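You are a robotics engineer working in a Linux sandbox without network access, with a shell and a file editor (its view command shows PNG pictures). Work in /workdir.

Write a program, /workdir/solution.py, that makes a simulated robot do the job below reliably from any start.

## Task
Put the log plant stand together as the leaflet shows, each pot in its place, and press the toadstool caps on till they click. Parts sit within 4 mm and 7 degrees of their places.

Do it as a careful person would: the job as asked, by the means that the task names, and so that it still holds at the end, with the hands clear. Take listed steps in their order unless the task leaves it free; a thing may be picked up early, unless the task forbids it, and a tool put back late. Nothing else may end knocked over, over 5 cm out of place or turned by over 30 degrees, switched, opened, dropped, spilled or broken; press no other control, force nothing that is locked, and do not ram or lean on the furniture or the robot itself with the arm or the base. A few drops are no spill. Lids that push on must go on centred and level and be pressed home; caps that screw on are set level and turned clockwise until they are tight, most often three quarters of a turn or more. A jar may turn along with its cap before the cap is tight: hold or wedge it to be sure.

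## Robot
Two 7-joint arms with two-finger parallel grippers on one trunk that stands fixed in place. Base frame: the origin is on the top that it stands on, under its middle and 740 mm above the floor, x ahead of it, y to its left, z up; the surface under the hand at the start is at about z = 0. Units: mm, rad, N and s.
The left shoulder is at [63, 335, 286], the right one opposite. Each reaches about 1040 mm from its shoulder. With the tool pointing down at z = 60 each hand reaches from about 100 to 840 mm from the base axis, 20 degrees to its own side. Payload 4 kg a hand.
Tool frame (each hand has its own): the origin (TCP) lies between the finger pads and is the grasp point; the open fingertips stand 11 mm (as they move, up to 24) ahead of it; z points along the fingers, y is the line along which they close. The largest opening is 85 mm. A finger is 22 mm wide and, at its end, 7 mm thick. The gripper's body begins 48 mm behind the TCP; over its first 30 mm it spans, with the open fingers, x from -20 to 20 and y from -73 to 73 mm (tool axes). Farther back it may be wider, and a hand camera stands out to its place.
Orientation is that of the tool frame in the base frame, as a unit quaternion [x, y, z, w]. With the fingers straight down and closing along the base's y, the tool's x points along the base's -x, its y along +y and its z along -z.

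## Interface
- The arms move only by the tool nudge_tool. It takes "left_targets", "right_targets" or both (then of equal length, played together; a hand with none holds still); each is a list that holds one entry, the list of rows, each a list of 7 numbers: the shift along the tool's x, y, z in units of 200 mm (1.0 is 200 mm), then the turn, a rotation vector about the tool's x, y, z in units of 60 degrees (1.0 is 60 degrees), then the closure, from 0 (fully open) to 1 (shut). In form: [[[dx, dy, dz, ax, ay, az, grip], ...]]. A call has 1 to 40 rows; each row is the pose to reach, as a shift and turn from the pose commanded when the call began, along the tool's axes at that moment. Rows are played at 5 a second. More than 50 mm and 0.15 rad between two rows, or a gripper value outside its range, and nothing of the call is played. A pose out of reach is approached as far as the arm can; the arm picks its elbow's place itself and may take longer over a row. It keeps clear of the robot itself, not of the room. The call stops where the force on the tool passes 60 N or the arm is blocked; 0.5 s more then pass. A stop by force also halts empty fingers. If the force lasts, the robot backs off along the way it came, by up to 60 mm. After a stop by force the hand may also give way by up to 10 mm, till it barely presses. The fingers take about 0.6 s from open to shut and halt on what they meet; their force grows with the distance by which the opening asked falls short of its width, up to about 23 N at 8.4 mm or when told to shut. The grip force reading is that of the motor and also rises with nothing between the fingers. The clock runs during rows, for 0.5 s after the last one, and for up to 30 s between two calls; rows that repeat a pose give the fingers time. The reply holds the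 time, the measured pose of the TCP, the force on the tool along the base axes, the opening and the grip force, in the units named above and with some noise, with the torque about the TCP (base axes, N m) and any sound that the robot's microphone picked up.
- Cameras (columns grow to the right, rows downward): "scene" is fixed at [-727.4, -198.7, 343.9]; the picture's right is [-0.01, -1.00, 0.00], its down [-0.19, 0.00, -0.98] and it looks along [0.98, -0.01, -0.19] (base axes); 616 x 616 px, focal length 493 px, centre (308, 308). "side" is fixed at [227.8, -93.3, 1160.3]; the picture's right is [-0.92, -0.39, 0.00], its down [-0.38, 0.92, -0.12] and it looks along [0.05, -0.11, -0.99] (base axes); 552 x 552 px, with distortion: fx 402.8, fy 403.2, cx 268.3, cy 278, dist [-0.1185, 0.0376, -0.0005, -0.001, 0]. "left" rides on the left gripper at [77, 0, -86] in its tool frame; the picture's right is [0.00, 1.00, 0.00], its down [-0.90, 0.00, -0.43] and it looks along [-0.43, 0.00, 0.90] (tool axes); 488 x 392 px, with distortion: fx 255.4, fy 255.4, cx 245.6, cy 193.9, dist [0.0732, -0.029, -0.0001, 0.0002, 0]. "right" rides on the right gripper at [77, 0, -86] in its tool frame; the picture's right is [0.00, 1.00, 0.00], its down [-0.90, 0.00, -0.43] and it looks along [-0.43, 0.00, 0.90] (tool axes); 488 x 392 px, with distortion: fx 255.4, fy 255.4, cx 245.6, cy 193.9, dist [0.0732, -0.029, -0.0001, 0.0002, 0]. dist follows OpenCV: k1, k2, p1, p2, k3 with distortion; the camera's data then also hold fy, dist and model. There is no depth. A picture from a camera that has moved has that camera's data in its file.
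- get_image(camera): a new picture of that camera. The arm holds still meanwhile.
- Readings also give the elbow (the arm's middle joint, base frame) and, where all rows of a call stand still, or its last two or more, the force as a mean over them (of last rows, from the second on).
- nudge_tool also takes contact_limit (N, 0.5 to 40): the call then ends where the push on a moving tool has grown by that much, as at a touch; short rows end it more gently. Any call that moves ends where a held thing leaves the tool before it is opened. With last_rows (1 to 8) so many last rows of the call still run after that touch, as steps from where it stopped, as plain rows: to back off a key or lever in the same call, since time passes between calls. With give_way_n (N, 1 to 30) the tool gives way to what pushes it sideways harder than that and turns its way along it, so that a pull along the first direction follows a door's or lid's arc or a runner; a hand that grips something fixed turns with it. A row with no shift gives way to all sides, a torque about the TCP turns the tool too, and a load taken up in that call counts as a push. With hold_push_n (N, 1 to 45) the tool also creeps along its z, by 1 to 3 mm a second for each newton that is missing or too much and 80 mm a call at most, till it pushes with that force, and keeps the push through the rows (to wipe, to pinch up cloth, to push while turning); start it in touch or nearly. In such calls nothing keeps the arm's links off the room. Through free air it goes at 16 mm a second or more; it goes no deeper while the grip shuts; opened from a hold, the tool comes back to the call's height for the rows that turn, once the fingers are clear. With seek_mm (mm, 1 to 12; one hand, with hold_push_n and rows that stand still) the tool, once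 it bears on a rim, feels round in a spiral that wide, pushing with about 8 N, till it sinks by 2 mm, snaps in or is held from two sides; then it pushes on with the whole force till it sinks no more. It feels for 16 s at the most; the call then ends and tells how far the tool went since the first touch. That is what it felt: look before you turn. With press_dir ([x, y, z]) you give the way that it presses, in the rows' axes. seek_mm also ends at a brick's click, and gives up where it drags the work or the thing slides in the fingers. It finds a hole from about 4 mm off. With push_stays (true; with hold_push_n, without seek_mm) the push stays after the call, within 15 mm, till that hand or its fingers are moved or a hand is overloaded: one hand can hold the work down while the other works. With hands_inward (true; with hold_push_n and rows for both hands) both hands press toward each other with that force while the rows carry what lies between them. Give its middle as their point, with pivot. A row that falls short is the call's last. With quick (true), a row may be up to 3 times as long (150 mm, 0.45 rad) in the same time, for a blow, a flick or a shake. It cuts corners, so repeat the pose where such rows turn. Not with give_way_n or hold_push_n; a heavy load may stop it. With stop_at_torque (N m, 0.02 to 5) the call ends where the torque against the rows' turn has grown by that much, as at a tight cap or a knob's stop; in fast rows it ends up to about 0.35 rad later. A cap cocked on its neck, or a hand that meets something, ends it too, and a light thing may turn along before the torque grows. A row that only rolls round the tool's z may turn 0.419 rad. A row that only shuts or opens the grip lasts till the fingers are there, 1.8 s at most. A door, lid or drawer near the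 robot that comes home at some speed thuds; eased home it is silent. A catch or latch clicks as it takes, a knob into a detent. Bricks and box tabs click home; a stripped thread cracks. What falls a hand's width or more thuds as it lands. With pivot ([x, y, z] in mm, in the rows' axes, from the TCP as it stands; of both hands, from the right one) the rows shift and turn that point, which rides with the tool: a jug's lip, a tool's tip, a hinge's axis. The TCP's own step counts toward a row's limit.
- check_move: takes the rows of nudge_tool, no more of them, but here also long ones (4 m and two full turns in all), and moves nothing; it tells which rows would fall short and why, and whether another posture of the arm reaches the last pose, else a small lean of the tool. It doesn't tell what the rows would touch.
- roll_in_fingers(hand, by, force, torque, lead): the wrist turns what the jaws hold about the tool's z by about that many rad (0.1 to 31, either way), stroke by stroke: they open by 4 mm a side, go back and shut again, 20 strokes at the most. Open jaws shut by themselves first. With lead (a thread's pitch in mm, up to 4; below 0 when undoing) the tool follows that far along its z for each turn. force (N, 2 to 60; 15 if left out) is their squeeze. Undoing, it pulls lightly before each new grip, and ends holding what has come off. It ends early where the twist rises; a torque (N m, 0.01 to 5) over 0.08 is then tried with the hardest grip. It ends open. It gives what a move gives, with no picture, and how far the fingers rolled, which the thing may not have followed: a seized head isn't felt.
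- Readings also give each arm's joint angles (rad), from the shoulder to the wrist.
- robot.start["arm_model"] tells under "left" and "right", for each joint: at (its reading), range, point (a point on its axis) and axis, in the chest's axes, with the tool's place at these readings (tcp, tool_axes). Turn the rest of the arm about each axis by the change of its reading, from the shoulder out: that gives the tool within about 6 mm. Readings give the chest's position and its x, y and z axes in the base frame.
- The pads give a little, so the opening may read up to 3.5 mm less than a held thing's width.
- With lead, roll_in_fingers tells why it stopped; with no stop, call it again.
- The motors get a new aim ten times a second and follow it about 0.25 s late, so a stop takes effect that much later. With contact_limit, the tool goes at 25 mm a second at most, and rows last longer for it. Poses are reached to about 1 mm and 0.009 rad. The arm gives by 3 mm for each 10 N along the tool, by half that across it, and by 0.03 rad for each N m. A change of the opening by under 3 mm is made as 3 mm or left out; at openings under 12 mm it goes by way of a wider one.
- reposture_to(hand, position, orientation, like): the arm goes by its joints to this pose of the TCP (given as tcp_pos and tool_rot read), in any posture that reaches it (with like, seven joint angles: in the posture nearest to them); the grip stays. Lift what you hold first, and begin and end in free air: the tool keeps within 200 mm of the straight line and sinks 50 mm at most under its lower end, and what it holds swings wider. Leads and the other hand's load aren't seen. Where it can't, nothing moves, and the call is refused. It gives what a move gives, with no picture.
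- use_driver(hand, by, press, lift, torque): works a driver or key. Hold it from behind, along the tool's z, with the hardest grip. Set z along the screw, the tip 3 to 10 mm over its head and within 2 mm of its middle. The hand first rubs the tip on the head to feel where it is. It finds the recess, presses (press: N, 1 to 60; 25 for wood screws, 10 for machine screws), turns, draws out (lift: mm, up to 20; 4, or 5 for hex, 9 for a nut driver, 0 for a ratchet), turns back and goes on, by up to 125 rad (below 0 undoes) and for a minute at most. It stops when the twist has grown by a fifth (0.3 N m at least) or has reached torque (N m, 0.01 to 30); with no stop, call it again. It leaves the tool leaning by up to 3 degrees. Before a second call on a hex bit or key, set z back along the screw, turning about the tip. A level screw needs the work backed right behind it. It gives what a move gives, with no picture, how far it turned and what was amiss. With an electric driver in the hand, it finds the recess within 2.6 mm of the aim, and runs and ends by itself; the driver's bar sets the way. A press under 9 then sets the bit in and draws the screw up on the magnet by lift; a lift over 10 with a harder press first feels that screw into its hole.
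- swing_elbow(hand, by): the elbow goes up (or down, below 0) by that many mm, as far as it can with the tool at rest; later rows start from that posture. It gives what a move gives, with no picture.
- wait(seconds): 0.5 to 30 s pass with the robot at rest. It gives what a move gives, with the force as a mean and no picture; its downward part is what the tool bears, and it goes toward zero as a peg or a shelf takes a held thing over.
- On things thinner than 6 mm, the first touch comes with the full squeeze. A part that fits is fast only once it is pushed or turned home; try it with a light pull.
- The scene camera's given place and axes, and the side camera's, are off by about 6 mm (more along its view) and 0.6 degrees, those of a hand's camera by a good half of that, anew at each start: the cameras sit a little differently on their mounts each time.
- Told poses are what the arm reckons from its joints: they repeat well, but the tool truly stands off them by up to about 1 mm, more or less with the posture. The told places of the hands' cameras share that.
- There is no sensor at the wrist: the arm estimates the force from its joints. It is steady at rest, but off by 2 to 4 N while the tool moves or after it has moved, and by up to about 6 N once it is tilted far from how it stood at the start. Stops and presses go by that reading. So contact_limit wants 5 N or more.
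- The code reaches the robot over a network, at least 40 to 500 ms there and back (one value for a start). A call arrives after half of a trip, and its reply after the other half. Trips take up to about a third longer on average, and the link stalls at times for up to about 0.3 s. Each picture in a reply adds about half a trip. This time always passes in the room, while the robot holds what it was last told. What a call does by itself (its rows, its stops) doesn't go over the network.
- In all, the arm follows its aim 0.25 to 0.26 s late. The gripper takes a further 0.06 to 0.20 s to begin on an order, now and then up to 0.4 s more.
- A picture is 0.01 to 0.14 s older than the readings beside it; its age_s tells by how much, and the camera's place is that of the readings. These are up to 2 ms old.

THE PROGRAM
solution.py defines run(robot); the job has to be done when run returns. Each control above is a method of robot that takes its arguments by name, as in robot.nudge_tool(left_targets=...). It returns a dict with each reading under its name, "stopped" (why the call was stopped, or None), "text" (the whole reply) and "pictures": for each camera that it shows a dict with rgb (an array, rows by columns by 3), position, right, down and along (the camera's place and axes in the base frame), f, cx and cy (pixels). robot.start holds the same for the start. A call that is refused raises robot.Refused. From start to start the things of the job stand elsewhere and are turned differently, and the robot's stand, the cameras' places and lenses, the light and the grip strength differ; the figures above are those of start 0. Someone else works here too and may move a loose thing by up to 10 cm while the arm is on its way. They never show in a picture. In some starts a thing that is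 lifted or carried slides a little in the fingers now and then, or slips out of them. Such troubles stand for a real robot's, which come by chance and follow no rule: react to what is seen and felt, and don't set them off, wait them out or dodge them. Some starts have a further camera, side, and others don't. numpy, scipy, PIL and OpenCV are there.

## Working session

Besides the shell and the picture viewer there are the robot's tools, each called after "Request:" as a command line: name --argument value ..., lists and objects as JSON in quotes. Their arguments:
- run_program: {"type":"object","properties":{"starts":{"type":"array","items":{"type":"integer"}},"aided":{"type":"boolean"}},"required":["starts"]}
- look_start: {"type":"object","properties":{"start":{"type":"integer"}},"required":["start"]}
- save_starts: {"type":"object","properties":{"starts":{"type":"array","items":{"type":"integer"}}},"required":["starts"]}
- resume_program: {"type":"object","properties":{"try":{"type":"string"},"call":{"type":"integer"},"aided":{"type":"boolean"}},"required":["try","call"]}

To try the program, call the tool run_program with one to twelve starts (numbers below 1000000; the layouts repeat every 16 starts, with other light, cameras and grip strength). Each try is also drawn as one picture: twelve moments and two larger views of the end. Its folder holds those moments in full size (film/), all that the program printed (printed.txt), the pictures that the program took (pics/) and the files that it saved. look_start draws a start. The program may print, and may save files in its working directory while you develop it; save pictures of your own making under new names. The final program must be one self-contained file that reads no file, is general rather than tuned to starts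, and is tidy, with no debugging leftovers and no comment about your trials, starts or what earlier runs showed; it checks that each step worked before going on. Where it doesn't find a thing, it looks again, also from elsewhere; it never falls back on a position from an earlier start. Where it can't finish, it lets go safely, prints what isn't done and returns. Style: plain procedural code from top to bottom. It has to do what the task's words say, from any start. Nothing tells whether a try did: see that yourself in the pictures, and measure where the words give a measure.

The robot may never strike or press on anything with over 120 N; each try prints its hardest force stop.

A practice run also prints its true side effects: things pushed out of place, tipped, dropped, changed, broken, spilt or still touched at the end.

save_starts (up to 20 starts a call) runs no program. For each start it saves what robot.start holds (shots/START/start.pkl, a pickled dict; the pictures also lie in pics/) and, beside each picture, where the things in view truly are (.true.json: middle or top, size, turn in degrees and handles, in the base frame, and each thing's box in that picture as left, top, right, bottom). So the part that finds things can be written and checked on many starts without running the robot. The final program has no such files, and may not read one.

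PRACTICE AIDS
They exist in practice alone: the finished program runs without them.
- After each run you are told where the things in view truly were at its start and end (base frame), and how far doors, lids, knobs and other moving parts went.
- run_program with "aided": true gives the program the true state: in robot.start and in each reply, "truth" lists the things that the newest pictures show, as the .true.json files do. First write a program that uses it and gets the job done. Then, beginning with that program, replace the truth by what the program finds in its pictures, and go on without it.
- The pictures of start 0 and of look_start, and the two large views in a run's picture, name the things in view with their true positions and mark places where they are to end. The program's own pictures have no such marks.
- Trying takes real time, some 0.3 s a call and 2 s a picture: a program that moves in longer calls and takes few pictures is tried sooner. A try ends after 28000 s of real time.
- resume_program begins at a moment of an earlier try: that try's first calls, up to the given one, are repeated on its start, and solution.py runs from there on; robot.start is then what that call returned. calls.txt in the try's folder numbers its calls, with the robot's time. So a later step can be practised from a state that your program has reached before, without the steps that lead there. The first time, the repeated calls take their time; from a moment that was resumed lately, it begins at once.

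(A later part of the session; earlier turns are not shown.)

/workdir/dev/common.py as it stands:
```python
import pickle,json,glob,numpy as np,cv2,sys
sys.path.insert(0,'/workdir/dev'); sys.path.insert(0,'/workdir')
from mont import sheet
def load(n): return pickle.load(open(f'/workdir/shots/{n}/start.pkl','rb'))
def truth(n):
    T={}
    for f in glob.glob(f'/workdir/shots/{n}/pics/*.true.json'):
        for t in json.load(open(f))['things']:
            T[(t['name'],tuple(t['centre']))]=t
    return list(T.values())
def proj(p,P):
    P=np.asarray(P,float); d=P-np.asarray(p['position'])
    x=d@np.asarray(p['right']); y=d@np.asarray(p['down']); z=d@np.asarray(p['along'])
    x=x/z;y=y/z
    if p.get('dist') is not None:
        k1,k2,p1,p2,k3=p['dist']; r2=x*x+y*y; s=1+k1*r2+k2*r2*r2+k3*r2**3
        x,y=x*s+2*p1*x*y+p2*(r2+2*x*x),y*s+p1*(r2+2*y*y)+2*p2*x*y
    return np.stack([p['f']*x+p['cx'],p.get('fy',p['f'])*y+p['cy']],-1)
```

Request:
run_program --starts '[100,101,102,103,104,105,106,107,108,109]'

```text
start 100: the program ran to its end; ended at 854 s after 522 calls; force stops 0; side effects: none; picture: runs/019_start100/film.png
truly, at the start (base frame, mm): trunk slab middle [293.0, -120.0, 22.0], turned -45.0 degrees; tall log middle [128.0, -231.0, 60.0], turned 164.0 degrees; log saucer middle [281.0, -335.0, 11.0], turned 112.0 degrees; orange pot middle [231.0, -255.0, 25.0], turned 69.0 degrees; medium log middle [235.0, 174.0, 42.0], turned -32.0 degrees; log saucer middle [547.0, -425.0, 11.0], turned -139.0 degrees; white pot middle [682.0, -233.0, 25.0], turned 106.0 degrees; short log middle [247.0, 76.0, 25.0], turned -66.0 degrees; log saucer middle [514.0, -201.0, 11.0], turned 158.0 degrees; blue pot middle [613.0, -365.0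, 25.0], turned 18.0 degrees; toadstool stalk middle [188.0, 2.0, 22.0], turned -139.0 degrees; toadstool stalk middle [311.0, 45.0, 22.0], turned 101.0 degrees; toadstool cap middle [117.0, 24.0, 10.0], turned -109.0 degrees; toadstool cap middle [353.0, 10.0, 10.0], turned 143.0 degrees; plant stand leaflet middle [505.0, 77.0, 133.0], turned -48.0 degrees
truly, at the end (base frame, mm): trunk slab middle [293.0, -120.0, 22.0], turned -45.0 degrees; tall log middle [289.0, -61.0, 87.0], turned 179.0 degrees; log saucer middle [259.0, -148.0, 78.0], turned 157.0 degrees; orange pot middle [288.0, -62.0, 176.0], turned 84.0 degrees; medium log middle [349.0, -132.0, 69.0], turned -106.0 degrees; log saucer middle [289.0, -61.0, 148.0], turned -94.0 degrees; white pot middle [349.0, -131.0, 141.0], turned 151.0 degrees; short log middle [259.0, -148.0, 52.0], turned -66.0 degrees; log saucer middle [348.0, -131.0, 113.0], turned 173.0 degrees; blue pot middle [259.0, -148.0, 106.0], turned 78.0 degrees; toadstool stalk middle [312.0, -201.0, 49.0], turned -140.0 degrees; toadstool stalk middle [214.0, -78.0, 49.0], turned 85.0 degrees; toadstool cap middle [312.0, -201.0, 73.0], turned -19.0 degrees; toadstool cap middle [214.0, -78.0, 73.0], turned 127.0 degrees; plant stand leaflet middle [505.0, 77.0, 133.0], turned -48.0 degrees
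Setback: the saucer is not where it was
The plant stand is put together.

start 101: the program ran to its end; ended at 734 s after 517 calls; force stops 0; side effects: none; picture: runs/019_start101/film.png
truly, at the start (base frame, mm): trunk slab middle [222.0, -190.0, 22.0], turned -45.0 degrees; tall log middle [110.0, -33.0, 60.0], turned -109.0 degrees; log saucer middle [274.0, -404.0, 11.0], turned -168.0 degrees; orange pot middle [431.0, -291.0, 25.0], turned 162.0 degrees; medium log middle [62.0, -236.0, 42.0], turned -28.0 degrees; log saucer middle [355.0, -342.0, 11.0], turned 98.0 degrees; white pot middle [630.0, -290.0, 25.0], turned 108.0 degrees; short log middle [167.0, 64.0, 25.0], turned -153.0 degrees; log saucer middle [520.0, -480.0, 11.0], turned 62.0 degrees; blue pot middle [527.0, -310.0, 25.0], turned -163.0 degrees; toadstool stalk middle [176.0, -346.0, 22.0], turned 19.0 degrees; toadstool stalk middle [358.0, -128.0, 22.0], turned -87.0 degrees; toadstool cap middle [49.0, 80.0, 10.0], turned 123.0 degrees; toadstool cap middle [119.0, 193.0, 10.0], turned 91.0 degrees; plant stand leaflet middle [420.0, 32.0, 133.0], turned -46.0 degrees
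truly, at the end (base frame, mm): trunk slab middle [222.0, -190.0, 22.0], turned -45.0 degrees; tall log middle [218.0, -132.0, 87.0], turned -94.0 degrees; log saucer middle [217.0, -132.0, 148.0], turned -168.0 degrees; orange pot middle [218.0, -130.0, 176.0], turned -152.0 degrees; medium log middle [278.0, -203.0, 69.0], turned 106.0 degrees; log saucer middle [187.0, -218.0, 78.0], turned 54.0 degrees; white pot middle [278.0, -202.0, 141.0], turned 153.0 degrees; short log middle [188.0, -218.0, 52.0], turned 43.0 degrees; log saucer middle [277.0, -203.0, 113.0], turned 122.0 degrees; blue pot middle [187.0, -217.0, 106.0], turned 107.0 degrees; toadstool stalk middle [241.0, -271.0, 49.0], turned 4.0 degrees; toadstool stalk middle [144.0, -148.0, 49.0], turned -118.0 degrees; toadstool cap middle [241.0, -271.0, 73.0], turned 94.0 degrees; toadstool cap middle [144.0, -148.0, 73.0], turned -150.0 degrees; plant stand leaflet middle [420.0, 32.0, 133.0], turned -46.0 degrees
Setback: the medium log did not go onto its seat
The plant stand is put together.

start 102: the program ran to its end; ended at 608 s after 442 calls; force stops 0; side effects: none; picture: runs/019_start102/film.png
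truly, at the start (base frame, mm): trunk slab middle [289.0, -276.0, 22.0], turned -139.0 degrees; tall log middle [238.0, -119.0, 60.0], turned -68.0 degrees; log saucer middle [465.0, -376.0, 11.0], turned 7.0 degrees; orange pot middle [509.0, -283.0, 25.0], turned -147.0 degrees; medium log middle [214.0, 53.0, 42.0], turned -41.0 degrees; log saucer middle [345.0, -489.0, 11.0], turned 173.0 degrees; white pot middle [248.0, -578.0, 25.0], turned -169.0 degrees; short log middle [67.0, -89.0, 25.0], turned -42.0 degrees; log saucer middle [589.0, -585.0, 11.0], turned 111.0 degrees; blue pot middle [576.0, -395.0, 25.0], turned -97.0 degrees; toadstool stalk middle [183.0, -28.0, 22.0], turned 40.0 degrees; toadstool stalk middle [344.0, -85.0, 22.0], turned 88.0 degrees; toadstool cap middle [93.0, 143.0, 10.0], turned -176.0 degrees; toadstool cap middle [146.0, -181.0, 10.0], turned -99.0 degrees; plant stand leaflet middle [505.0, -47.0, 133.0], turned -45.0 degrees
truly, at the end (base frame, mm): trunk slab middle [289.0, -276.0, 22.0], turned -139.0 degrees; tall log middle [348.0, -275.0, 87.0], turned -68.0 degrees; log saucer middle [273.0, -331.0, 113.0], turned 67.0 degrees; orange pot middle [347.0, -275.0, 176.0], turned -146.0 degrees; medium log middle [273.0, -331.0, 69.0], turned -42.0 degrees; log saucer middle [263.0, -240.0, 78.0], turned -157.0 degrees; white pot middle [273.0, -331.0, 141.0], turned -125.0 degrees; short log middle [264.0, -240.0, 52.0], turned -71.0 degrees; log saucer middle [347.0, -275.0, 148.0], turned 171.0 degrees; blue pot middle [263.0, -239.0, 106.0], turned 9.0 degrees; toadstool stalk middle [208.0, -289.0, 49.0], turned 175.0 degrees; toadstool stalk middle [337.0, -200.0, 49.0], turned 94.0 degrees; toadstool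 cap middle [208.0, -289.0, 74.0], turned -56.0 degrees; toadstool cap middle [337.0, -200.0, 73.0], turned -100.0 degrees; plant stand leaflet middle [505.0, -47.0, 133.0], turned -45.0 degrees
The plant stand is put together.

start 103: the program ran to its end; ended at 633 s after 461 calls; force stops 0; side effects: none; picture: runs/019_start103/film.png
truly, at the start (base frame, mm): trunk slab middle [247.0, -142.0, 22.0], turned 33.0 degrees; tall log middle [239.0, 114.0, 60.0], turned 38.0 degrees; log saucer middle [356.0, -281.0, 11.0], turned -29.0 degrees; orange pot middle [488.0, -550.0, 25.0], turned -119.0 degrees; medium log middle [53.0, 172.0, 42.0], turned -141.0 degrees; log saucer middle [509.0, -182.0, 11.0], turned -78.0 degrees; white pot middle [519.0, -340.0, 25.0], turned -73.0 degrees; short log middle [107.0, 33.0, 25.0], turned -30.0 degrees; log saucer middle [659.0, -399.0, 11.0], turned -118.0 degrees; blue pot middle [659.0, -168.0, 25.0], turned 164.0 degrees; toadstool stalk middle [303.0, 83.0, 22.0], turned -137.0 degrees; toadstool stalk middle [119.0, 112.0, 22.0], turned -88.0 degrees; toadstool cap middle [100.0, -81.0, 10.0], turned 39.0 degrees; toadstool cap middle [175.0, 146.0, 10.0], turned -59.0 degrees; plant stand leaflet middle [497.0, 96.0, 133.0], turned -45.0 degrees
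truly, at the end (base frame, mm): trunk slab middle [247.0, -142.0, 22.0], turned 33.0 degrees; tall log middle [189.0, -134.0, 87.0], turned 8.0 degrees; log saucer middle [267.0, -182.0, 78.0], turned -44.0 degrees; orange pot middle [188.0, -134.0, 176.0], turned -29.0 degrees; medium log middle [271.0, -91.0, 69.0], turned 84.0 degrees; log saucer middle [272.0, -91.0, 113.0], turned -93.0 degrees; white pot middle [272.0, -90.0, 141.0], turned -13.0 degrees; short log middle [267.0, -182.0, 52.0], turned 0.0 degrees; log saucer middle [189.0, -134.0, 148.0], turned 17.0 degrees; blue pot middle [267.0, -181.0, 106.0], turned -91.0 degrees; toadstool stalk middle [189.0, -211.0, 49.0], turned -62.0 degrees; toadstool stalk middle [329.0, -141.0, 49.0], turned -165.0 degrees; toadstool cap middle [189.0, -211.0, 73.0], turned 70.0 degrees; toadstool cap middle [329.0, -141.0, 74.0], turned -149.0 degrees; large cork ring middle [-180.0, 286.0, 8.0], turned -45.0 degrees; medium cork ring middle [-120.0, 226.0, 8.0], turned -45.0 degrees
The plant stand is put together.

start 104: the program ran to its end; ended at 693 s after 441 calls; force stops 0; side effects: none; picture: runs/019_start104/film.png
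truly, at the start (base frame, mm): trunk slab middle [306.0, -191.0, 22.0], turned -43.0 degrees; tall log middle [224.0, 171.0, 60.0], turned -75.0 degrees; log saucer middle [466.0, -347.0, 11.0], turned 12.0 degrees; orange pot middle [487.0, -164.0, 25.0], turned 167.0 degrees; medium log middle [83.0, 56.0, 42.0], turned -156.0 degrees; log saucer middle [602.0, -250.0, 11.0], turned -134.0 degrees; white pot middle [728.0, -358.0, 25.0], turned -92.0 degrees; short log middle [132.0, -14.0, 25.0], turned -10.0 degrees; log saucer middle [399.0, -539.0, 11.0], turned 115.0 degrees; blue pot middle [292.0, -428.0, 25.0], turned -77.0 degrees; toadstool stalk middle [69.0, 219.0, 22.0], turned 12.0 degrees; toadstool stalk middle [218.0, -35.0, 22.0], turned 60.0 degrees; toadstool cap middle [258.0, -348.0, 10.0], turned 100.0 degrees; toadstool cap middle [146.0, -124.0, 10.0], turned 51.0 degrees; plant stand leaflet middle [505.0, 24.0, 133.0], turned -45.0 degrees
truly, at the end (base frame, mm): trunk slab middle [305.0, -190.0, 22.0], turned -43.0 degrees; tall log middle [299.0, -132.0, 87.0], turned -105.0 degrees; log saucer middle [271.0, -219.0, 78.0], turned -48.0 degrees; orange pot middle [299.0, -132.0, 176.0], turned -178.0 degrees; medium log middle [361.0, -201.0, 69.0], turned 159.0 degrees; log saucer middle [299.0, -132.0, 148.0], turned -104.0 degrees; white pot middle [362.0, -202.0, 141.0], turned -62.0 degrees; short log middle [272.0, -219.0, 52.0], turned -11.0 degrees; log saucer middle [362.0, -201.0, 113.0], turned -155.0 degrees; blue pot middle [273.0, -220.0, 106.0], turned 13.0 degrees; toadstool stalk middle [326.0, -271.0, 49.0], turned 124.0 degrees; toadstool stalk middle [226.0, -150.0, 49.0], turned 45.0 degrees; toadstool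 cap middle [326.0, -271.0, 73.0], turned 91.0 degrees; toadstool cap middle [226.0, -150.0, 74.0], turned 65.0 degrees; plant stand leaflet middle [505.0, 24.0, 133.0], turned -45.0 degrees; small cork ring middle [-240.0, 276.0, 8.0], turned -45.0 degrees
The plant stand is put together.

start 105: the program ran to its end; ended at 740 s after 449 calls; force stops 0; side effects: none; picture: runs/019_start105/film.png
truly, at the start (base frame, mm): trunk slab middle [348.0, -196.0, 22.0], turned -51.0 degrees; tall log middle [264.0, 61.0, 60.0], turned 132.0 degrees; log saucer middle [260.0, -413.0, 11.0], turned 54.0 degrees; orange pot middle [485.0, -357.0, 25.0], turned 180.0 degrees; medium log middle [98.0, 71.0, 42.0], turned -11.0 degrees; log saucer middle [529.0, -462.0, 11.0], turned 141.0 degrees; white pot middle [711.0, -423.0, 25.0], turned 61.0 degrees; short log middle [42.0, -130.0, 25.0], turned -154.0 degrees; log saucer middle [623.0, -582.0, 11.0], turned 179.0 degrees; blue pot middle [515.0, -272.0, 25.0], turned 28.0 degrees; toadstool stalk middle [191.0, -29.0, 22.0], turned 74.0 degrees; toadstool stalk middle [123.0, -76.0, 22.0], turned 62.0 degrees; toadstool cap middle [155.0, -218.0, 10.0], turned 7.0 degrees; toadstool cap middle [178.0, -94.0, 10.0], turned -126.0 degrees; plant stand leaflet middle [505.0, -47.0, 133.0], turned -45.0 degrees
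truly, at the end (base frame, mm): trunk slab middle [348.0, -196.0, 22.0], turned -51.0 degrees; tall log middle [350.0, -137.0, 87.0], turned 102.0 degrees; log saucer middle [350.0, -137.0, 148.0], turned 9.0 degrees; orange pot middle [348.0, -137.0, 176.0], turned -151.0 degrees; medium log middle [401.0, -215.0, 69.0], turned -71.0 degrees; log saucer middle [310.0, -220.0, 78.0], turned -147.0 degrees; white pot middle [400.0, -213.0, 141.0], turned 120.0 degrees; short log middle [310.0, -220.0, 52.0], turned -156.0 degrees; log saucer middle [401.0, -215.0, 113.0], turned -106.0 degrees; blue pot middle [309.0, -220.0, 106.0], turned 43.0 degrees; toadstool stalk middle [274.0, -145.0, 49.0], turned 79.0 degrees; toadstool stalk middle [358.0, -278.0, 49.0], turned 77.0 degrees; toadstool cap middle [358.0, -278.0, 73.0], turned 82.0 degrees; toadstool cap middle [274.0, -145.0, 73.0], turned -112.0 degrees; plant stand leaflet middle [505.0, -47.0, 133.0], turned -45.0 degrees; large cork ring middle [-180.0, 145.0, 8.0], turned -45.0 degrees
The plant stand is put together.

start 106: the program ran to its end; ended at 1281 s after 837 calls; force stops 0; side effects: none; picture: runs/019_start106/film.png
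truly, at the start (base frame, mm): trunk slab middle [322.0, -292.0, 22.0], turned -90.0 degrees; tall log middle [474.0, -189.0, 60.0], turned 9.0 degrees; log saucer middle [466.0, -319.0, 11.0], turned 26.0 degrees; orange pot middle [391.0, -475.0, 25.0], turned -146.0 degrees; medium log middle [169.0, -138.0, 42.0], turned 2.0 degrees; log saucer middle [475.0, -633.0, 11.0], turned -179.0 degrees; white pot middle [177.0, -320.0, 25.0], turned -135.0 degrees; short log middle [256.0, -17.0, 25.0], turned 51.0 degrees; log saucer middle [268.0, -661.0, 11.0], turned -98.0 degrees; blue pot middle [305.0, -751.0, 25.0], turned 131.0 degrees; toadstool stalk middle [236.0, -142.0, 22.0], turned 156.0 degrees; toadstool stalk middle [470.0, -100.0, 22.0], turned -17.0 degrees; toadstool cap middle [400.0, -3.0, 10.0], turned 136.0 degrees; toadstool cap middle [387.0, -128.0, 10.0], turned -17.0 degrees; plant stand leaflet middle [624.0, -290.0, 133.0], turned -90.0 degrees
truly, at the end (base frame, mm): trunk slab middle [318.0, -342.0, 22.0], turned -94.0 degrees; tall log middle [359.0, -300.0, 87.0], turned -21.0 degrees; log saucer middle [275.0, -334.0, 78.0], turned 10.0 degrees; orange pot middle [360.0, -301.0, 176.0], turned -131.0 degrees; medium log middle [346.0, -392.0, 69.0], turned 63.0 degrees; log saucer middle [360.0, -300.0, 148.0], turned -134.0 degrees; white pot middle [344.0, -391.0, 141.0], turned -108.0 degrees; short log middle [275.0, -334.0, 52.0], turned 35.0 degrees; log saucer middle [346.0, -392.0, 113.0], turned -53.0 degrees; blue pot middle [273.0, -333.0, 106.0], turned 28.0 degrees; toadstool stalk middle [298.0, -255.0, 49.0], turned 165.0 degrees; toadstool stalk middle [270.0, -410.0, 49.0], turned -74.0 degrees; toadstool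 cap middle [270.0, -410.0, 74.0], turned -43.0 degrees; toadstool cap middle [298.0, -255.0, 73.0], turned -32.0 degrees; plant stand leaflet middle [624.0, -290.0, 133.0], turned -90.0 degrees
Setback: the views of the slab disagree
Setback: the stalk did not go onto its seat
Setback: the part left the left hand
Setback: the medium log did not go onto its seat
Setback: stopped in row 3 (right hand): the held thing left the tool; the commanded pose is now the measured one
The plant stand is put together.

start 107: the program ran to its end; ended at 647 s after 469 calls; force stops 0; side effects: none; picture: runs/019_start107/film.png
truly, at the start (base frame, mm): trunk slab middle [315.0, -92.0, 22.0], turned -105.0 degrees; tall log middle [266.0, 118.0, 60.0], turned 173.0 degrees; log saucer middle [252.0, -324.0, 11.0], turned -144.0 degrees; orange pot middle [644.0, -301.0, 25.0], turned -77.0 degrees; medium log middle [184.0, -253.0, 42.0], turned 109.0 degrees; log saucer middle [436.0, -438.0, 11.0], turned 98.0 degrees; white pot middle [428.0, -303.0, 25.0], turned 87.0 degrees; short log middle [274.0, 223.0, 25.0], turned -129.0 degrees; log saucer middle [554.0, -501.0, 11.0], turned -146.0 degrees; blue pot middle [549.0, -177.0, 25.0], turned -143.0 degrees; toadstool stalk middle [34.0, 78.0, 22.0], turned -104.0 degrees; toadstool stalk middle [162.0, 112.0, 22.0], turned -155.0 degrees; toadstool cap middle [53.0, -103.0, 10.0], turned 93.0 degrees; toadstool cap middle [139.0, -8.0, 10.0], turned -59.0 degrees; plant stand leaflet middle [505.0, 95.0, 133.0], turned -45.0 degrees
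truly, at the end (base frame, mm): trunk slab middle [315.0, -92.0, 22.0], turned -105.0 degrees; tall log middle [364.0, -59.0, 87.0], turned 143.0 degrees; log saucer middle [364.0, -59.0, 148.0], turned -130.0 degrees; orange pot middle [365.0, -58.0, 176.0], turned -32.0 degrees; medium log middle [333.0, -146.0, 69.0], turned 109.0 degrees; log saucer middle [274.0, -75.0, 78.0], turned -172.0 degrees; white pot middle [333.0, -146.0, 141.0], turned 117.0 degrees; short log middle [274.0, -76.0, 52.0], turned -159.0 degrees; log saucer middle [333.0, -146.0, 113.0], turned -71.0 degrees; blue pot middle [275.0, -75.0, 106.0], turned -83.0 degrees; toadstool stalk middle [255.0, -148.0, 49.0], turned -104.0 degrees; toadstool stalk middle [313.0, -2.0, 49.0], turned 160.0 degrees; toadstool cap middle [255.0, -148.0, 73.0], turned 124.0 degrees; toadstool cap middle [313.0, -2.0, 73.0], turned -89.0 degrees; plant stand leaflet middle [505.0, 95.0, 133.0], turned -45.0 degrees; medium cork ring middle [-120.0, 226.0, 8.0], turned -45.0 degrees
The plant stand is put together.

start 108: the program ran to its end; ended at 732 s after 456 calls; force stops 0; side effects: none; picture: runs/019_start108/film.png
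truly, at the start (base frame, mm): trunk slab middle [280.0, -127.0, 22.0], turned -141.0 degrees; tall log middle [99.0, -183.0, 60.0], turned 34.0 degrees; log saucer middle [319.0, -362.0, 11.0], turned 141.0 degrees; orange pot middle [553.0, -268.0, 25.0], turned -18.0 degrees; medium log middle [159.0, 294.0, 42.0], turned 112.0 degrees; log saucer middle [638.0, -305.0, 11.0], turned 135.0 degrees; white pot middle [569.0, -174.0, 25.0], turned 37.0 degrees; short log middle [187.0, 53.0, 25.0], turned -70.0 degrees; log saucer middle [529.0, -497.0, 11.0], turned -91.0 degrees; blue pot middle [435.0, -288.0, 25.0], turned 6.0 degrees; toadstool stalk middle [82.0, 75.0, 22.0], turned -40.0 degrees; toadstool stalk middle [410.0, -191.0, 22.0], turned 73.0 degrees; toadstool cap middle [256.0, 102.0, 10.0], turned -68.0 degrees; toadstool cap middle [122.0, -10.0, 10.0], turned 14.0 degrees; plant stand leaflet middle [487.0, 108.0, 133.0], turned -45.0 degrees
truly, at the end (base frame, mm): trunk slab middle [280.0, -127.0, 22.0], turned -141.0 degrees; tall log middle [339.0, -128.0, 87.0], turned 64.0 degrees; log saucer middle [261.0, -180.0, 113.0], turned 156.0 degrees; orange pot middle [338.0, -127.0, 176.0], turned 12.0 degrees; medium log middle [261.0, -181.0, 69.0], turned 156.0 degrees; log saucer middle [338.0, -128.0, 148.0], turned 175.0 degrees; white pot middle [261.0, -181.0, 141.0], turned 67.0 degrees; short log middle [256.0, -89.0, 52.0], turned -85.0 degrees; log saucer middle [256.0, -89.0, 78.0], turned -16.0 degrees; blue pot middle [256.0, -89.0, 106.0], turned 35.0 degrees; toadstool stalk middle [198.0, -138.0, 49.0], turned -42.0 degrees; toadstool stalk middle [331.0, -53.0, 49.0], turned 103.0 degrees; toadstool cap middle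 [331.0, -53.0, 73.0], turned -83.0 degrees; toadstool cap middle [198.0, -138.0, 73.0], turned 28.0 degrees; plant stand leaflet middle [487.0, 108.0, 133.0], turned -45.0 degrees; medium cork ring middle [-120.0, 226.0, 8.0], turned -45.0 degrees
The plant stand is put together.

start 109: the program ran to its end; ended at 914 s after 647 calls; force stops 0; side effects: none; picture: runs/019_start109/film.png
truly, at the start (base frame, mm): trunk slab middle [309.0, -124.0, 22.0], turned 135.0 degrees; tall log middle [35.0, 235.0, 60.0], turned 24.0 degrees; log saucer middle [221.0, -362.0, 11.0], turned -143.0 degrees; orange pot middle [430.0, -482.0, 25.0], turned -98.0 degrees; medium log middle [245.0, 49.0, 42.0], turned 47.0 degrees; log saucer middle [374.0, -338.0, 11.0], turned -125.0 degrees; white pot middle [512.0, -232.0, 25.0], turned -79.0 degrees; short log middle [118.0, 151.0, 25.0], turned 119.0 degrees; log saucer middle [648.0, -262.0, 11.0], turned 99.0 degrees; blue pot middle [445.0, -273.0, 25.0], turned 27.0 degrees; toadstool stalk middle [209.0, 153.0, 22.0], turned 172.0 degrees; toadstool stalk middle [127.0, -227.0, 22.0], turned 118.0 degrees; toadstool cap middle [338.0, 27.0, 10.0], turned 54.0 degrees; toadstool cap middle [101.0, -173.0, 10.0], turned 107.0 degrees; plant stand leaflet middle [513.0, 80.0, 133.0], turned -45.0 degrees
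truly, at the end (base frame, mm): trunk slab middle [401.0, -114.0, 22.0], turned 127.0 degrees; tall log middle [396.0, -172.0, 87.0], turned -111.0 degrees; log saucer middle [397.0, -173.0, 148.0], turned -158.0 degrees; orange pot middle [397.0, -173.0, 176.0], turned -38.0 degrees; medium log middle [348.0, -93.0, 69.0], turned 2.0 degrees; log saucer middle [348.0, -93.0, 113.0], turned -80.0 degrees; white pot middle [349.0, -93.0, 141.0], turned -49.0 degrees; short log middle [439.0, -92.0, 52.0], turned 44.0 degrees; log saucer middle [439.0, -92.0, 78.0], turned 129.0 degrees; blue pot middle [437.0, -92.0, 106.0], turned 52.0 degrees; toadstool stalk middle [472.0, -167.0, 49.0], turned 127.0 degrees; toadstool stalk middle [394.0, -32.0, 49.0], turned 178.0 degrees; toadstool cap middle [472.0, -167.0, 73.0], turned 24.0 degrees; toadstool cap middle [394.0, -32.0, 73.0], turned 168.0 degrees; plant stand leaflet middle [513.0, 80.0, 133.0], turned -45.0 degrees
Setback: the views of the slab disagree
Setback: the part left the left hand
The plant stand is put together.
```

```bash
cd /workdir; ls runs/019_start106 runs/019_start106/film; cat runs/019_start106/printed.txt; head -5 runs/019_start106/calls.txt; grep -c snap runs/019_start10*/calls.txt
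```

```text
runs/019_start106:
calls.txt
film
film.png
pics
printed.txt
solution.py

runs/019_start106/film:
00_0s.png
01_30s.png
02_83s.png
03_130s.png
04_210s.png
05_291s.png
06_455s.png
07_630s.png
08_778s.png
09_911s.png
10_1123s.png
11_1281s.png
Setback: the views of the slab disagree
Setback: the stalk did not go onto its seat
Setback: the part left the left hand
Setback: the medium log did not go onto its seat
Setback: stopped in row 3 (right hand): the held thing left the tool; the commanded pose is now the measured one
The plant stand is put together.
1 0.2 s get_image
2 0.3 s get_image
3 0.5 s get_image
4 5.0 s reposture_to
5 6.7 s reposture_to
runs/019_start100/calls.txt:0
runs/019_start101/calls.txt:0
runs/019_start102/calls.txt:0
runs/019_start103/calls.txt:0
runs/019_start104/calls.txt:0
runs/019_start105/calls.txt:0
runs/019_start106/calls.txt:0
runs/019_start107/calls.txt:0
runs/019_start108/calls.txt:0
runs/019_start109/calls.txt:0
```

View /workdir/runs/019_start106/film.png

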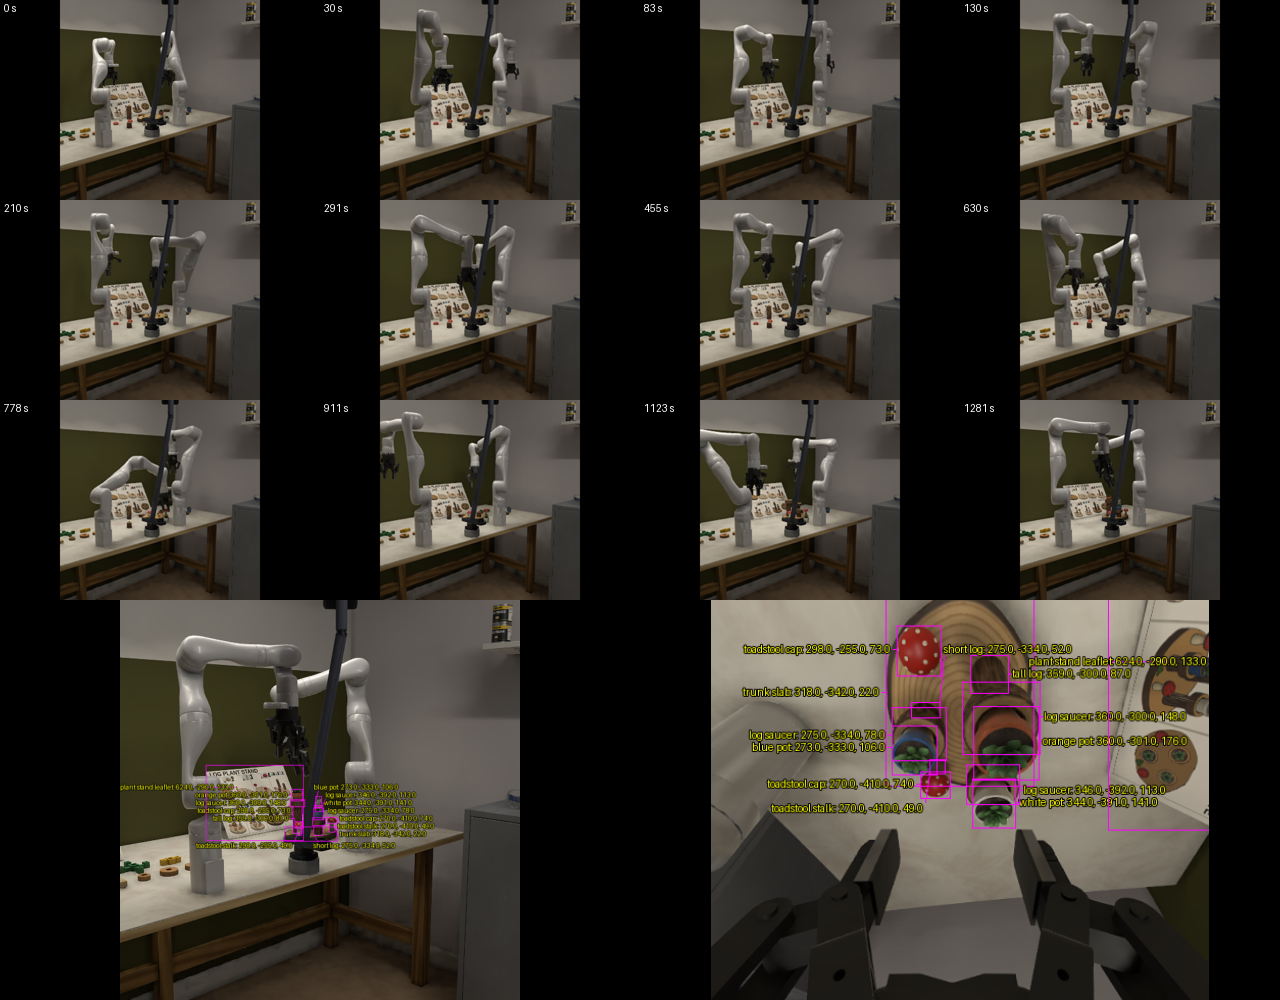

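```bash
cd /workdir; cat dev/world.py; cat dev/mcs.sh; ls dev; grep -n -A14 "pic 111" runs/018_start66/printed.txt | head -60
```

```text
import sys; sys.path.insert(0,'/workdir/dev')
from common import *
import glob,types
def build(files=None):
    src=''.join(open(f).read() for f in sorted(files or glob.glob('/workdir/src/p*.py')))
    m=types.ModuleType('S'); open('/tmp/S_build.py','w').write(src); exec(compile(src,'/tmp/S_build.py','exec'),m.__dict__); return m
KIND={'toadstool stalk':'stalk','toadstool cap':'cap','log saucer':'saucer'}
def true_job(S,n):
    s=load(n); T=truth(n); NS=types.SimpleNamespace
    job=NS(arms={h:S.make_arm(s,h) for h in S.HANDS},parts=[],floor=45,wall_doubt=0.01,clicks=0,unease=0)
    for h,a in job.arms.items(): a.q=np.array(s[h+'_joint angles'])
    for t in T:
        c=t['centre']; k=KIND.get(t['name'],t['name'])
        if 'leaflet' in k:
            job.leaflet=np.array([c[0],c[1],np.radians(t['yaw'])]); a=np.radians(-45 if abs(t['yaw']+45)<10 else -90)
            job.wall=np.array([c[0]-120*np.sin(a),c[1]+120*np.cos(a),a])
        elif 'slab' in k: job.slab=np.array([c[0],c[1],np.radians(t['yaw'])])
        elif k in S.SHAPES: job.parts.append(NS(kind=k,foot=np.array([c[0],c[1],0.]),axis=S.UP.copy(),step=None))
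    return job
#!/bin/bash
# mcs.sh pdrop seeds...
export OMP_NUM_THREADS=1 OPENBLAS_NUM_THREADS=1
p=$1; shift
printf "%s\n" "$@" | xargs -P2 -I{} sh -c "python /workdir/dev/mc.py {} \$(({}+1)) $p"
aid.py
c1.py
c2.py
cal1.py
cal10.npy
cal2.py
cal3.pkl
cal3.py
cal4.py
classes.pkl
col1.py
common.py
cov.py
data.py
dist.py
e1.py
e10.py
e2.py
e3.py
e4.py
e5.py
e6.py
e7.py
e8.py
e9.py
ed.py
exlib.py
f1.py
f2.py
f3.py
f4.py
feas.py
g1.py
g10.py
g11.py
g12.py
g2.py
g3.py
g4.py
g5.py
g6.py
g7.py
g8.py
g9.py
inj.py
k1.py
k2.py
k3.py
kin.py
l1.py
l2.py
l3.py
leaf16.py
m1.py
mc.py
mcs.sh
mont.py
o1.py
o2.py
o3.py
o4.py
outline.pkl
outline2.pkl
r1.py
r2.py
r3.py
r4.py
rp.py
s1.py
s2.py
scat.py
spy.py
stuck.py
sum.py
t1.py
t2.py
t3.py
v1.py
v2.py
world.py
xl.py
535:>> fetch 3 ('cap', 'right', 63) pic 111
536-  way 0 None cpu 0.0
537-  way 0 None cpu 0.0
538-  way 0 None cpu 0.0
539-  way 0 None cpu 0.0
540-  plan_grips 0 cpu 0.2
541-  way 0 None cpu 0.0
542-  plan_grips 0 cpu 0.3
543-  way 0 None cpu 0.0
544-  way 0 None cpu 0.0
545-  way 0 None cpu 0.0
546-Setback: no hand gets at the cap
547:>> recover pic 111
548-    399 wait r 661.2 [-16.9, -121.8, 293.8] F [-0.2, 2.9, -0.3] gap 85.2 0.0  {'seconds': 2}  
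549:>> take_stock pic 111
550:>> look_round pic 111
551-    400 repos l 663.6 [333.4, -171.6, 280.4] F [-0.8, 1.7, -0.7] gap 0.0 28.3 0.03   
552-    402 repos l 666.2 [351.3, 85.8, 380.0] F [0.5, -0.1, -0.2] gap 0.0 28.3 0.04   
553-    403 repos r 668.1 [156.8, -132.5, 301.6] F [0.3, 1.3, 0.4] gap 85.2 0.1 0.01   
554-    404 repos r 670.0 [277.8, -248.6, 280.4] F [0.3, 2.1, 1.6] gap 85.2 0.1 0.06   
555-    406 repos r 672.2 [287.6, -254.7, 279.7] F [-0.1, 2.1, 2.3] gap 85.2 0.0 0.02   
556-    407 repos r 674.1 [298.5, -262.8, 280.7] F [0.9, 1.5, 1.3] gap 85.2 0.0 0.0   
557-  slab [ 316.3  -217.35   -0.77] err [ 1.3 -0.3  0.7] n [125 119 126] sh [0.72 0.8  0.78] cpu 0.0
558-    fit 2 moved [0.2 0.4 0. ] cap mid [ 237. -175.   73.] tilt 0 e1.19 c0.53 s3.0 err [ 0.2 -0.1  0. ] tilt 0
559-    fit 5 moved [-0.   0.6 -0.4] cap mid [ 237. -175.   73.] tilt 2 e1.17 c0.54 s3.0 err [-0.   0.1 -0.4] tilt 0
560-  is_seated True cap mid [ 237. -175.   73.] tilt 0 err [-0.  -0.5  0. ] tilt 0
561-    fit 2 moved [-0.6  0.2  0. ] stalk mid [ 335. -297.   49.] tilt 0 e0.61 c0.35 s3.0 err [0.1 0.7 0. ] tilt 0
562-    fit 5 moved [-0.5  0.2 -0.4] stalk mid [ 335. -297.   49.] tilt 2 e0.60 c0.37 s3.0 err [ 0.2  0.7 -0.4] tilt 0
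563-  is_seated True stalk mid [ 336. -298.   49.] tilt 0 err [0.8 0.5 0. ] tilt 0
564->> survey pic 114
```

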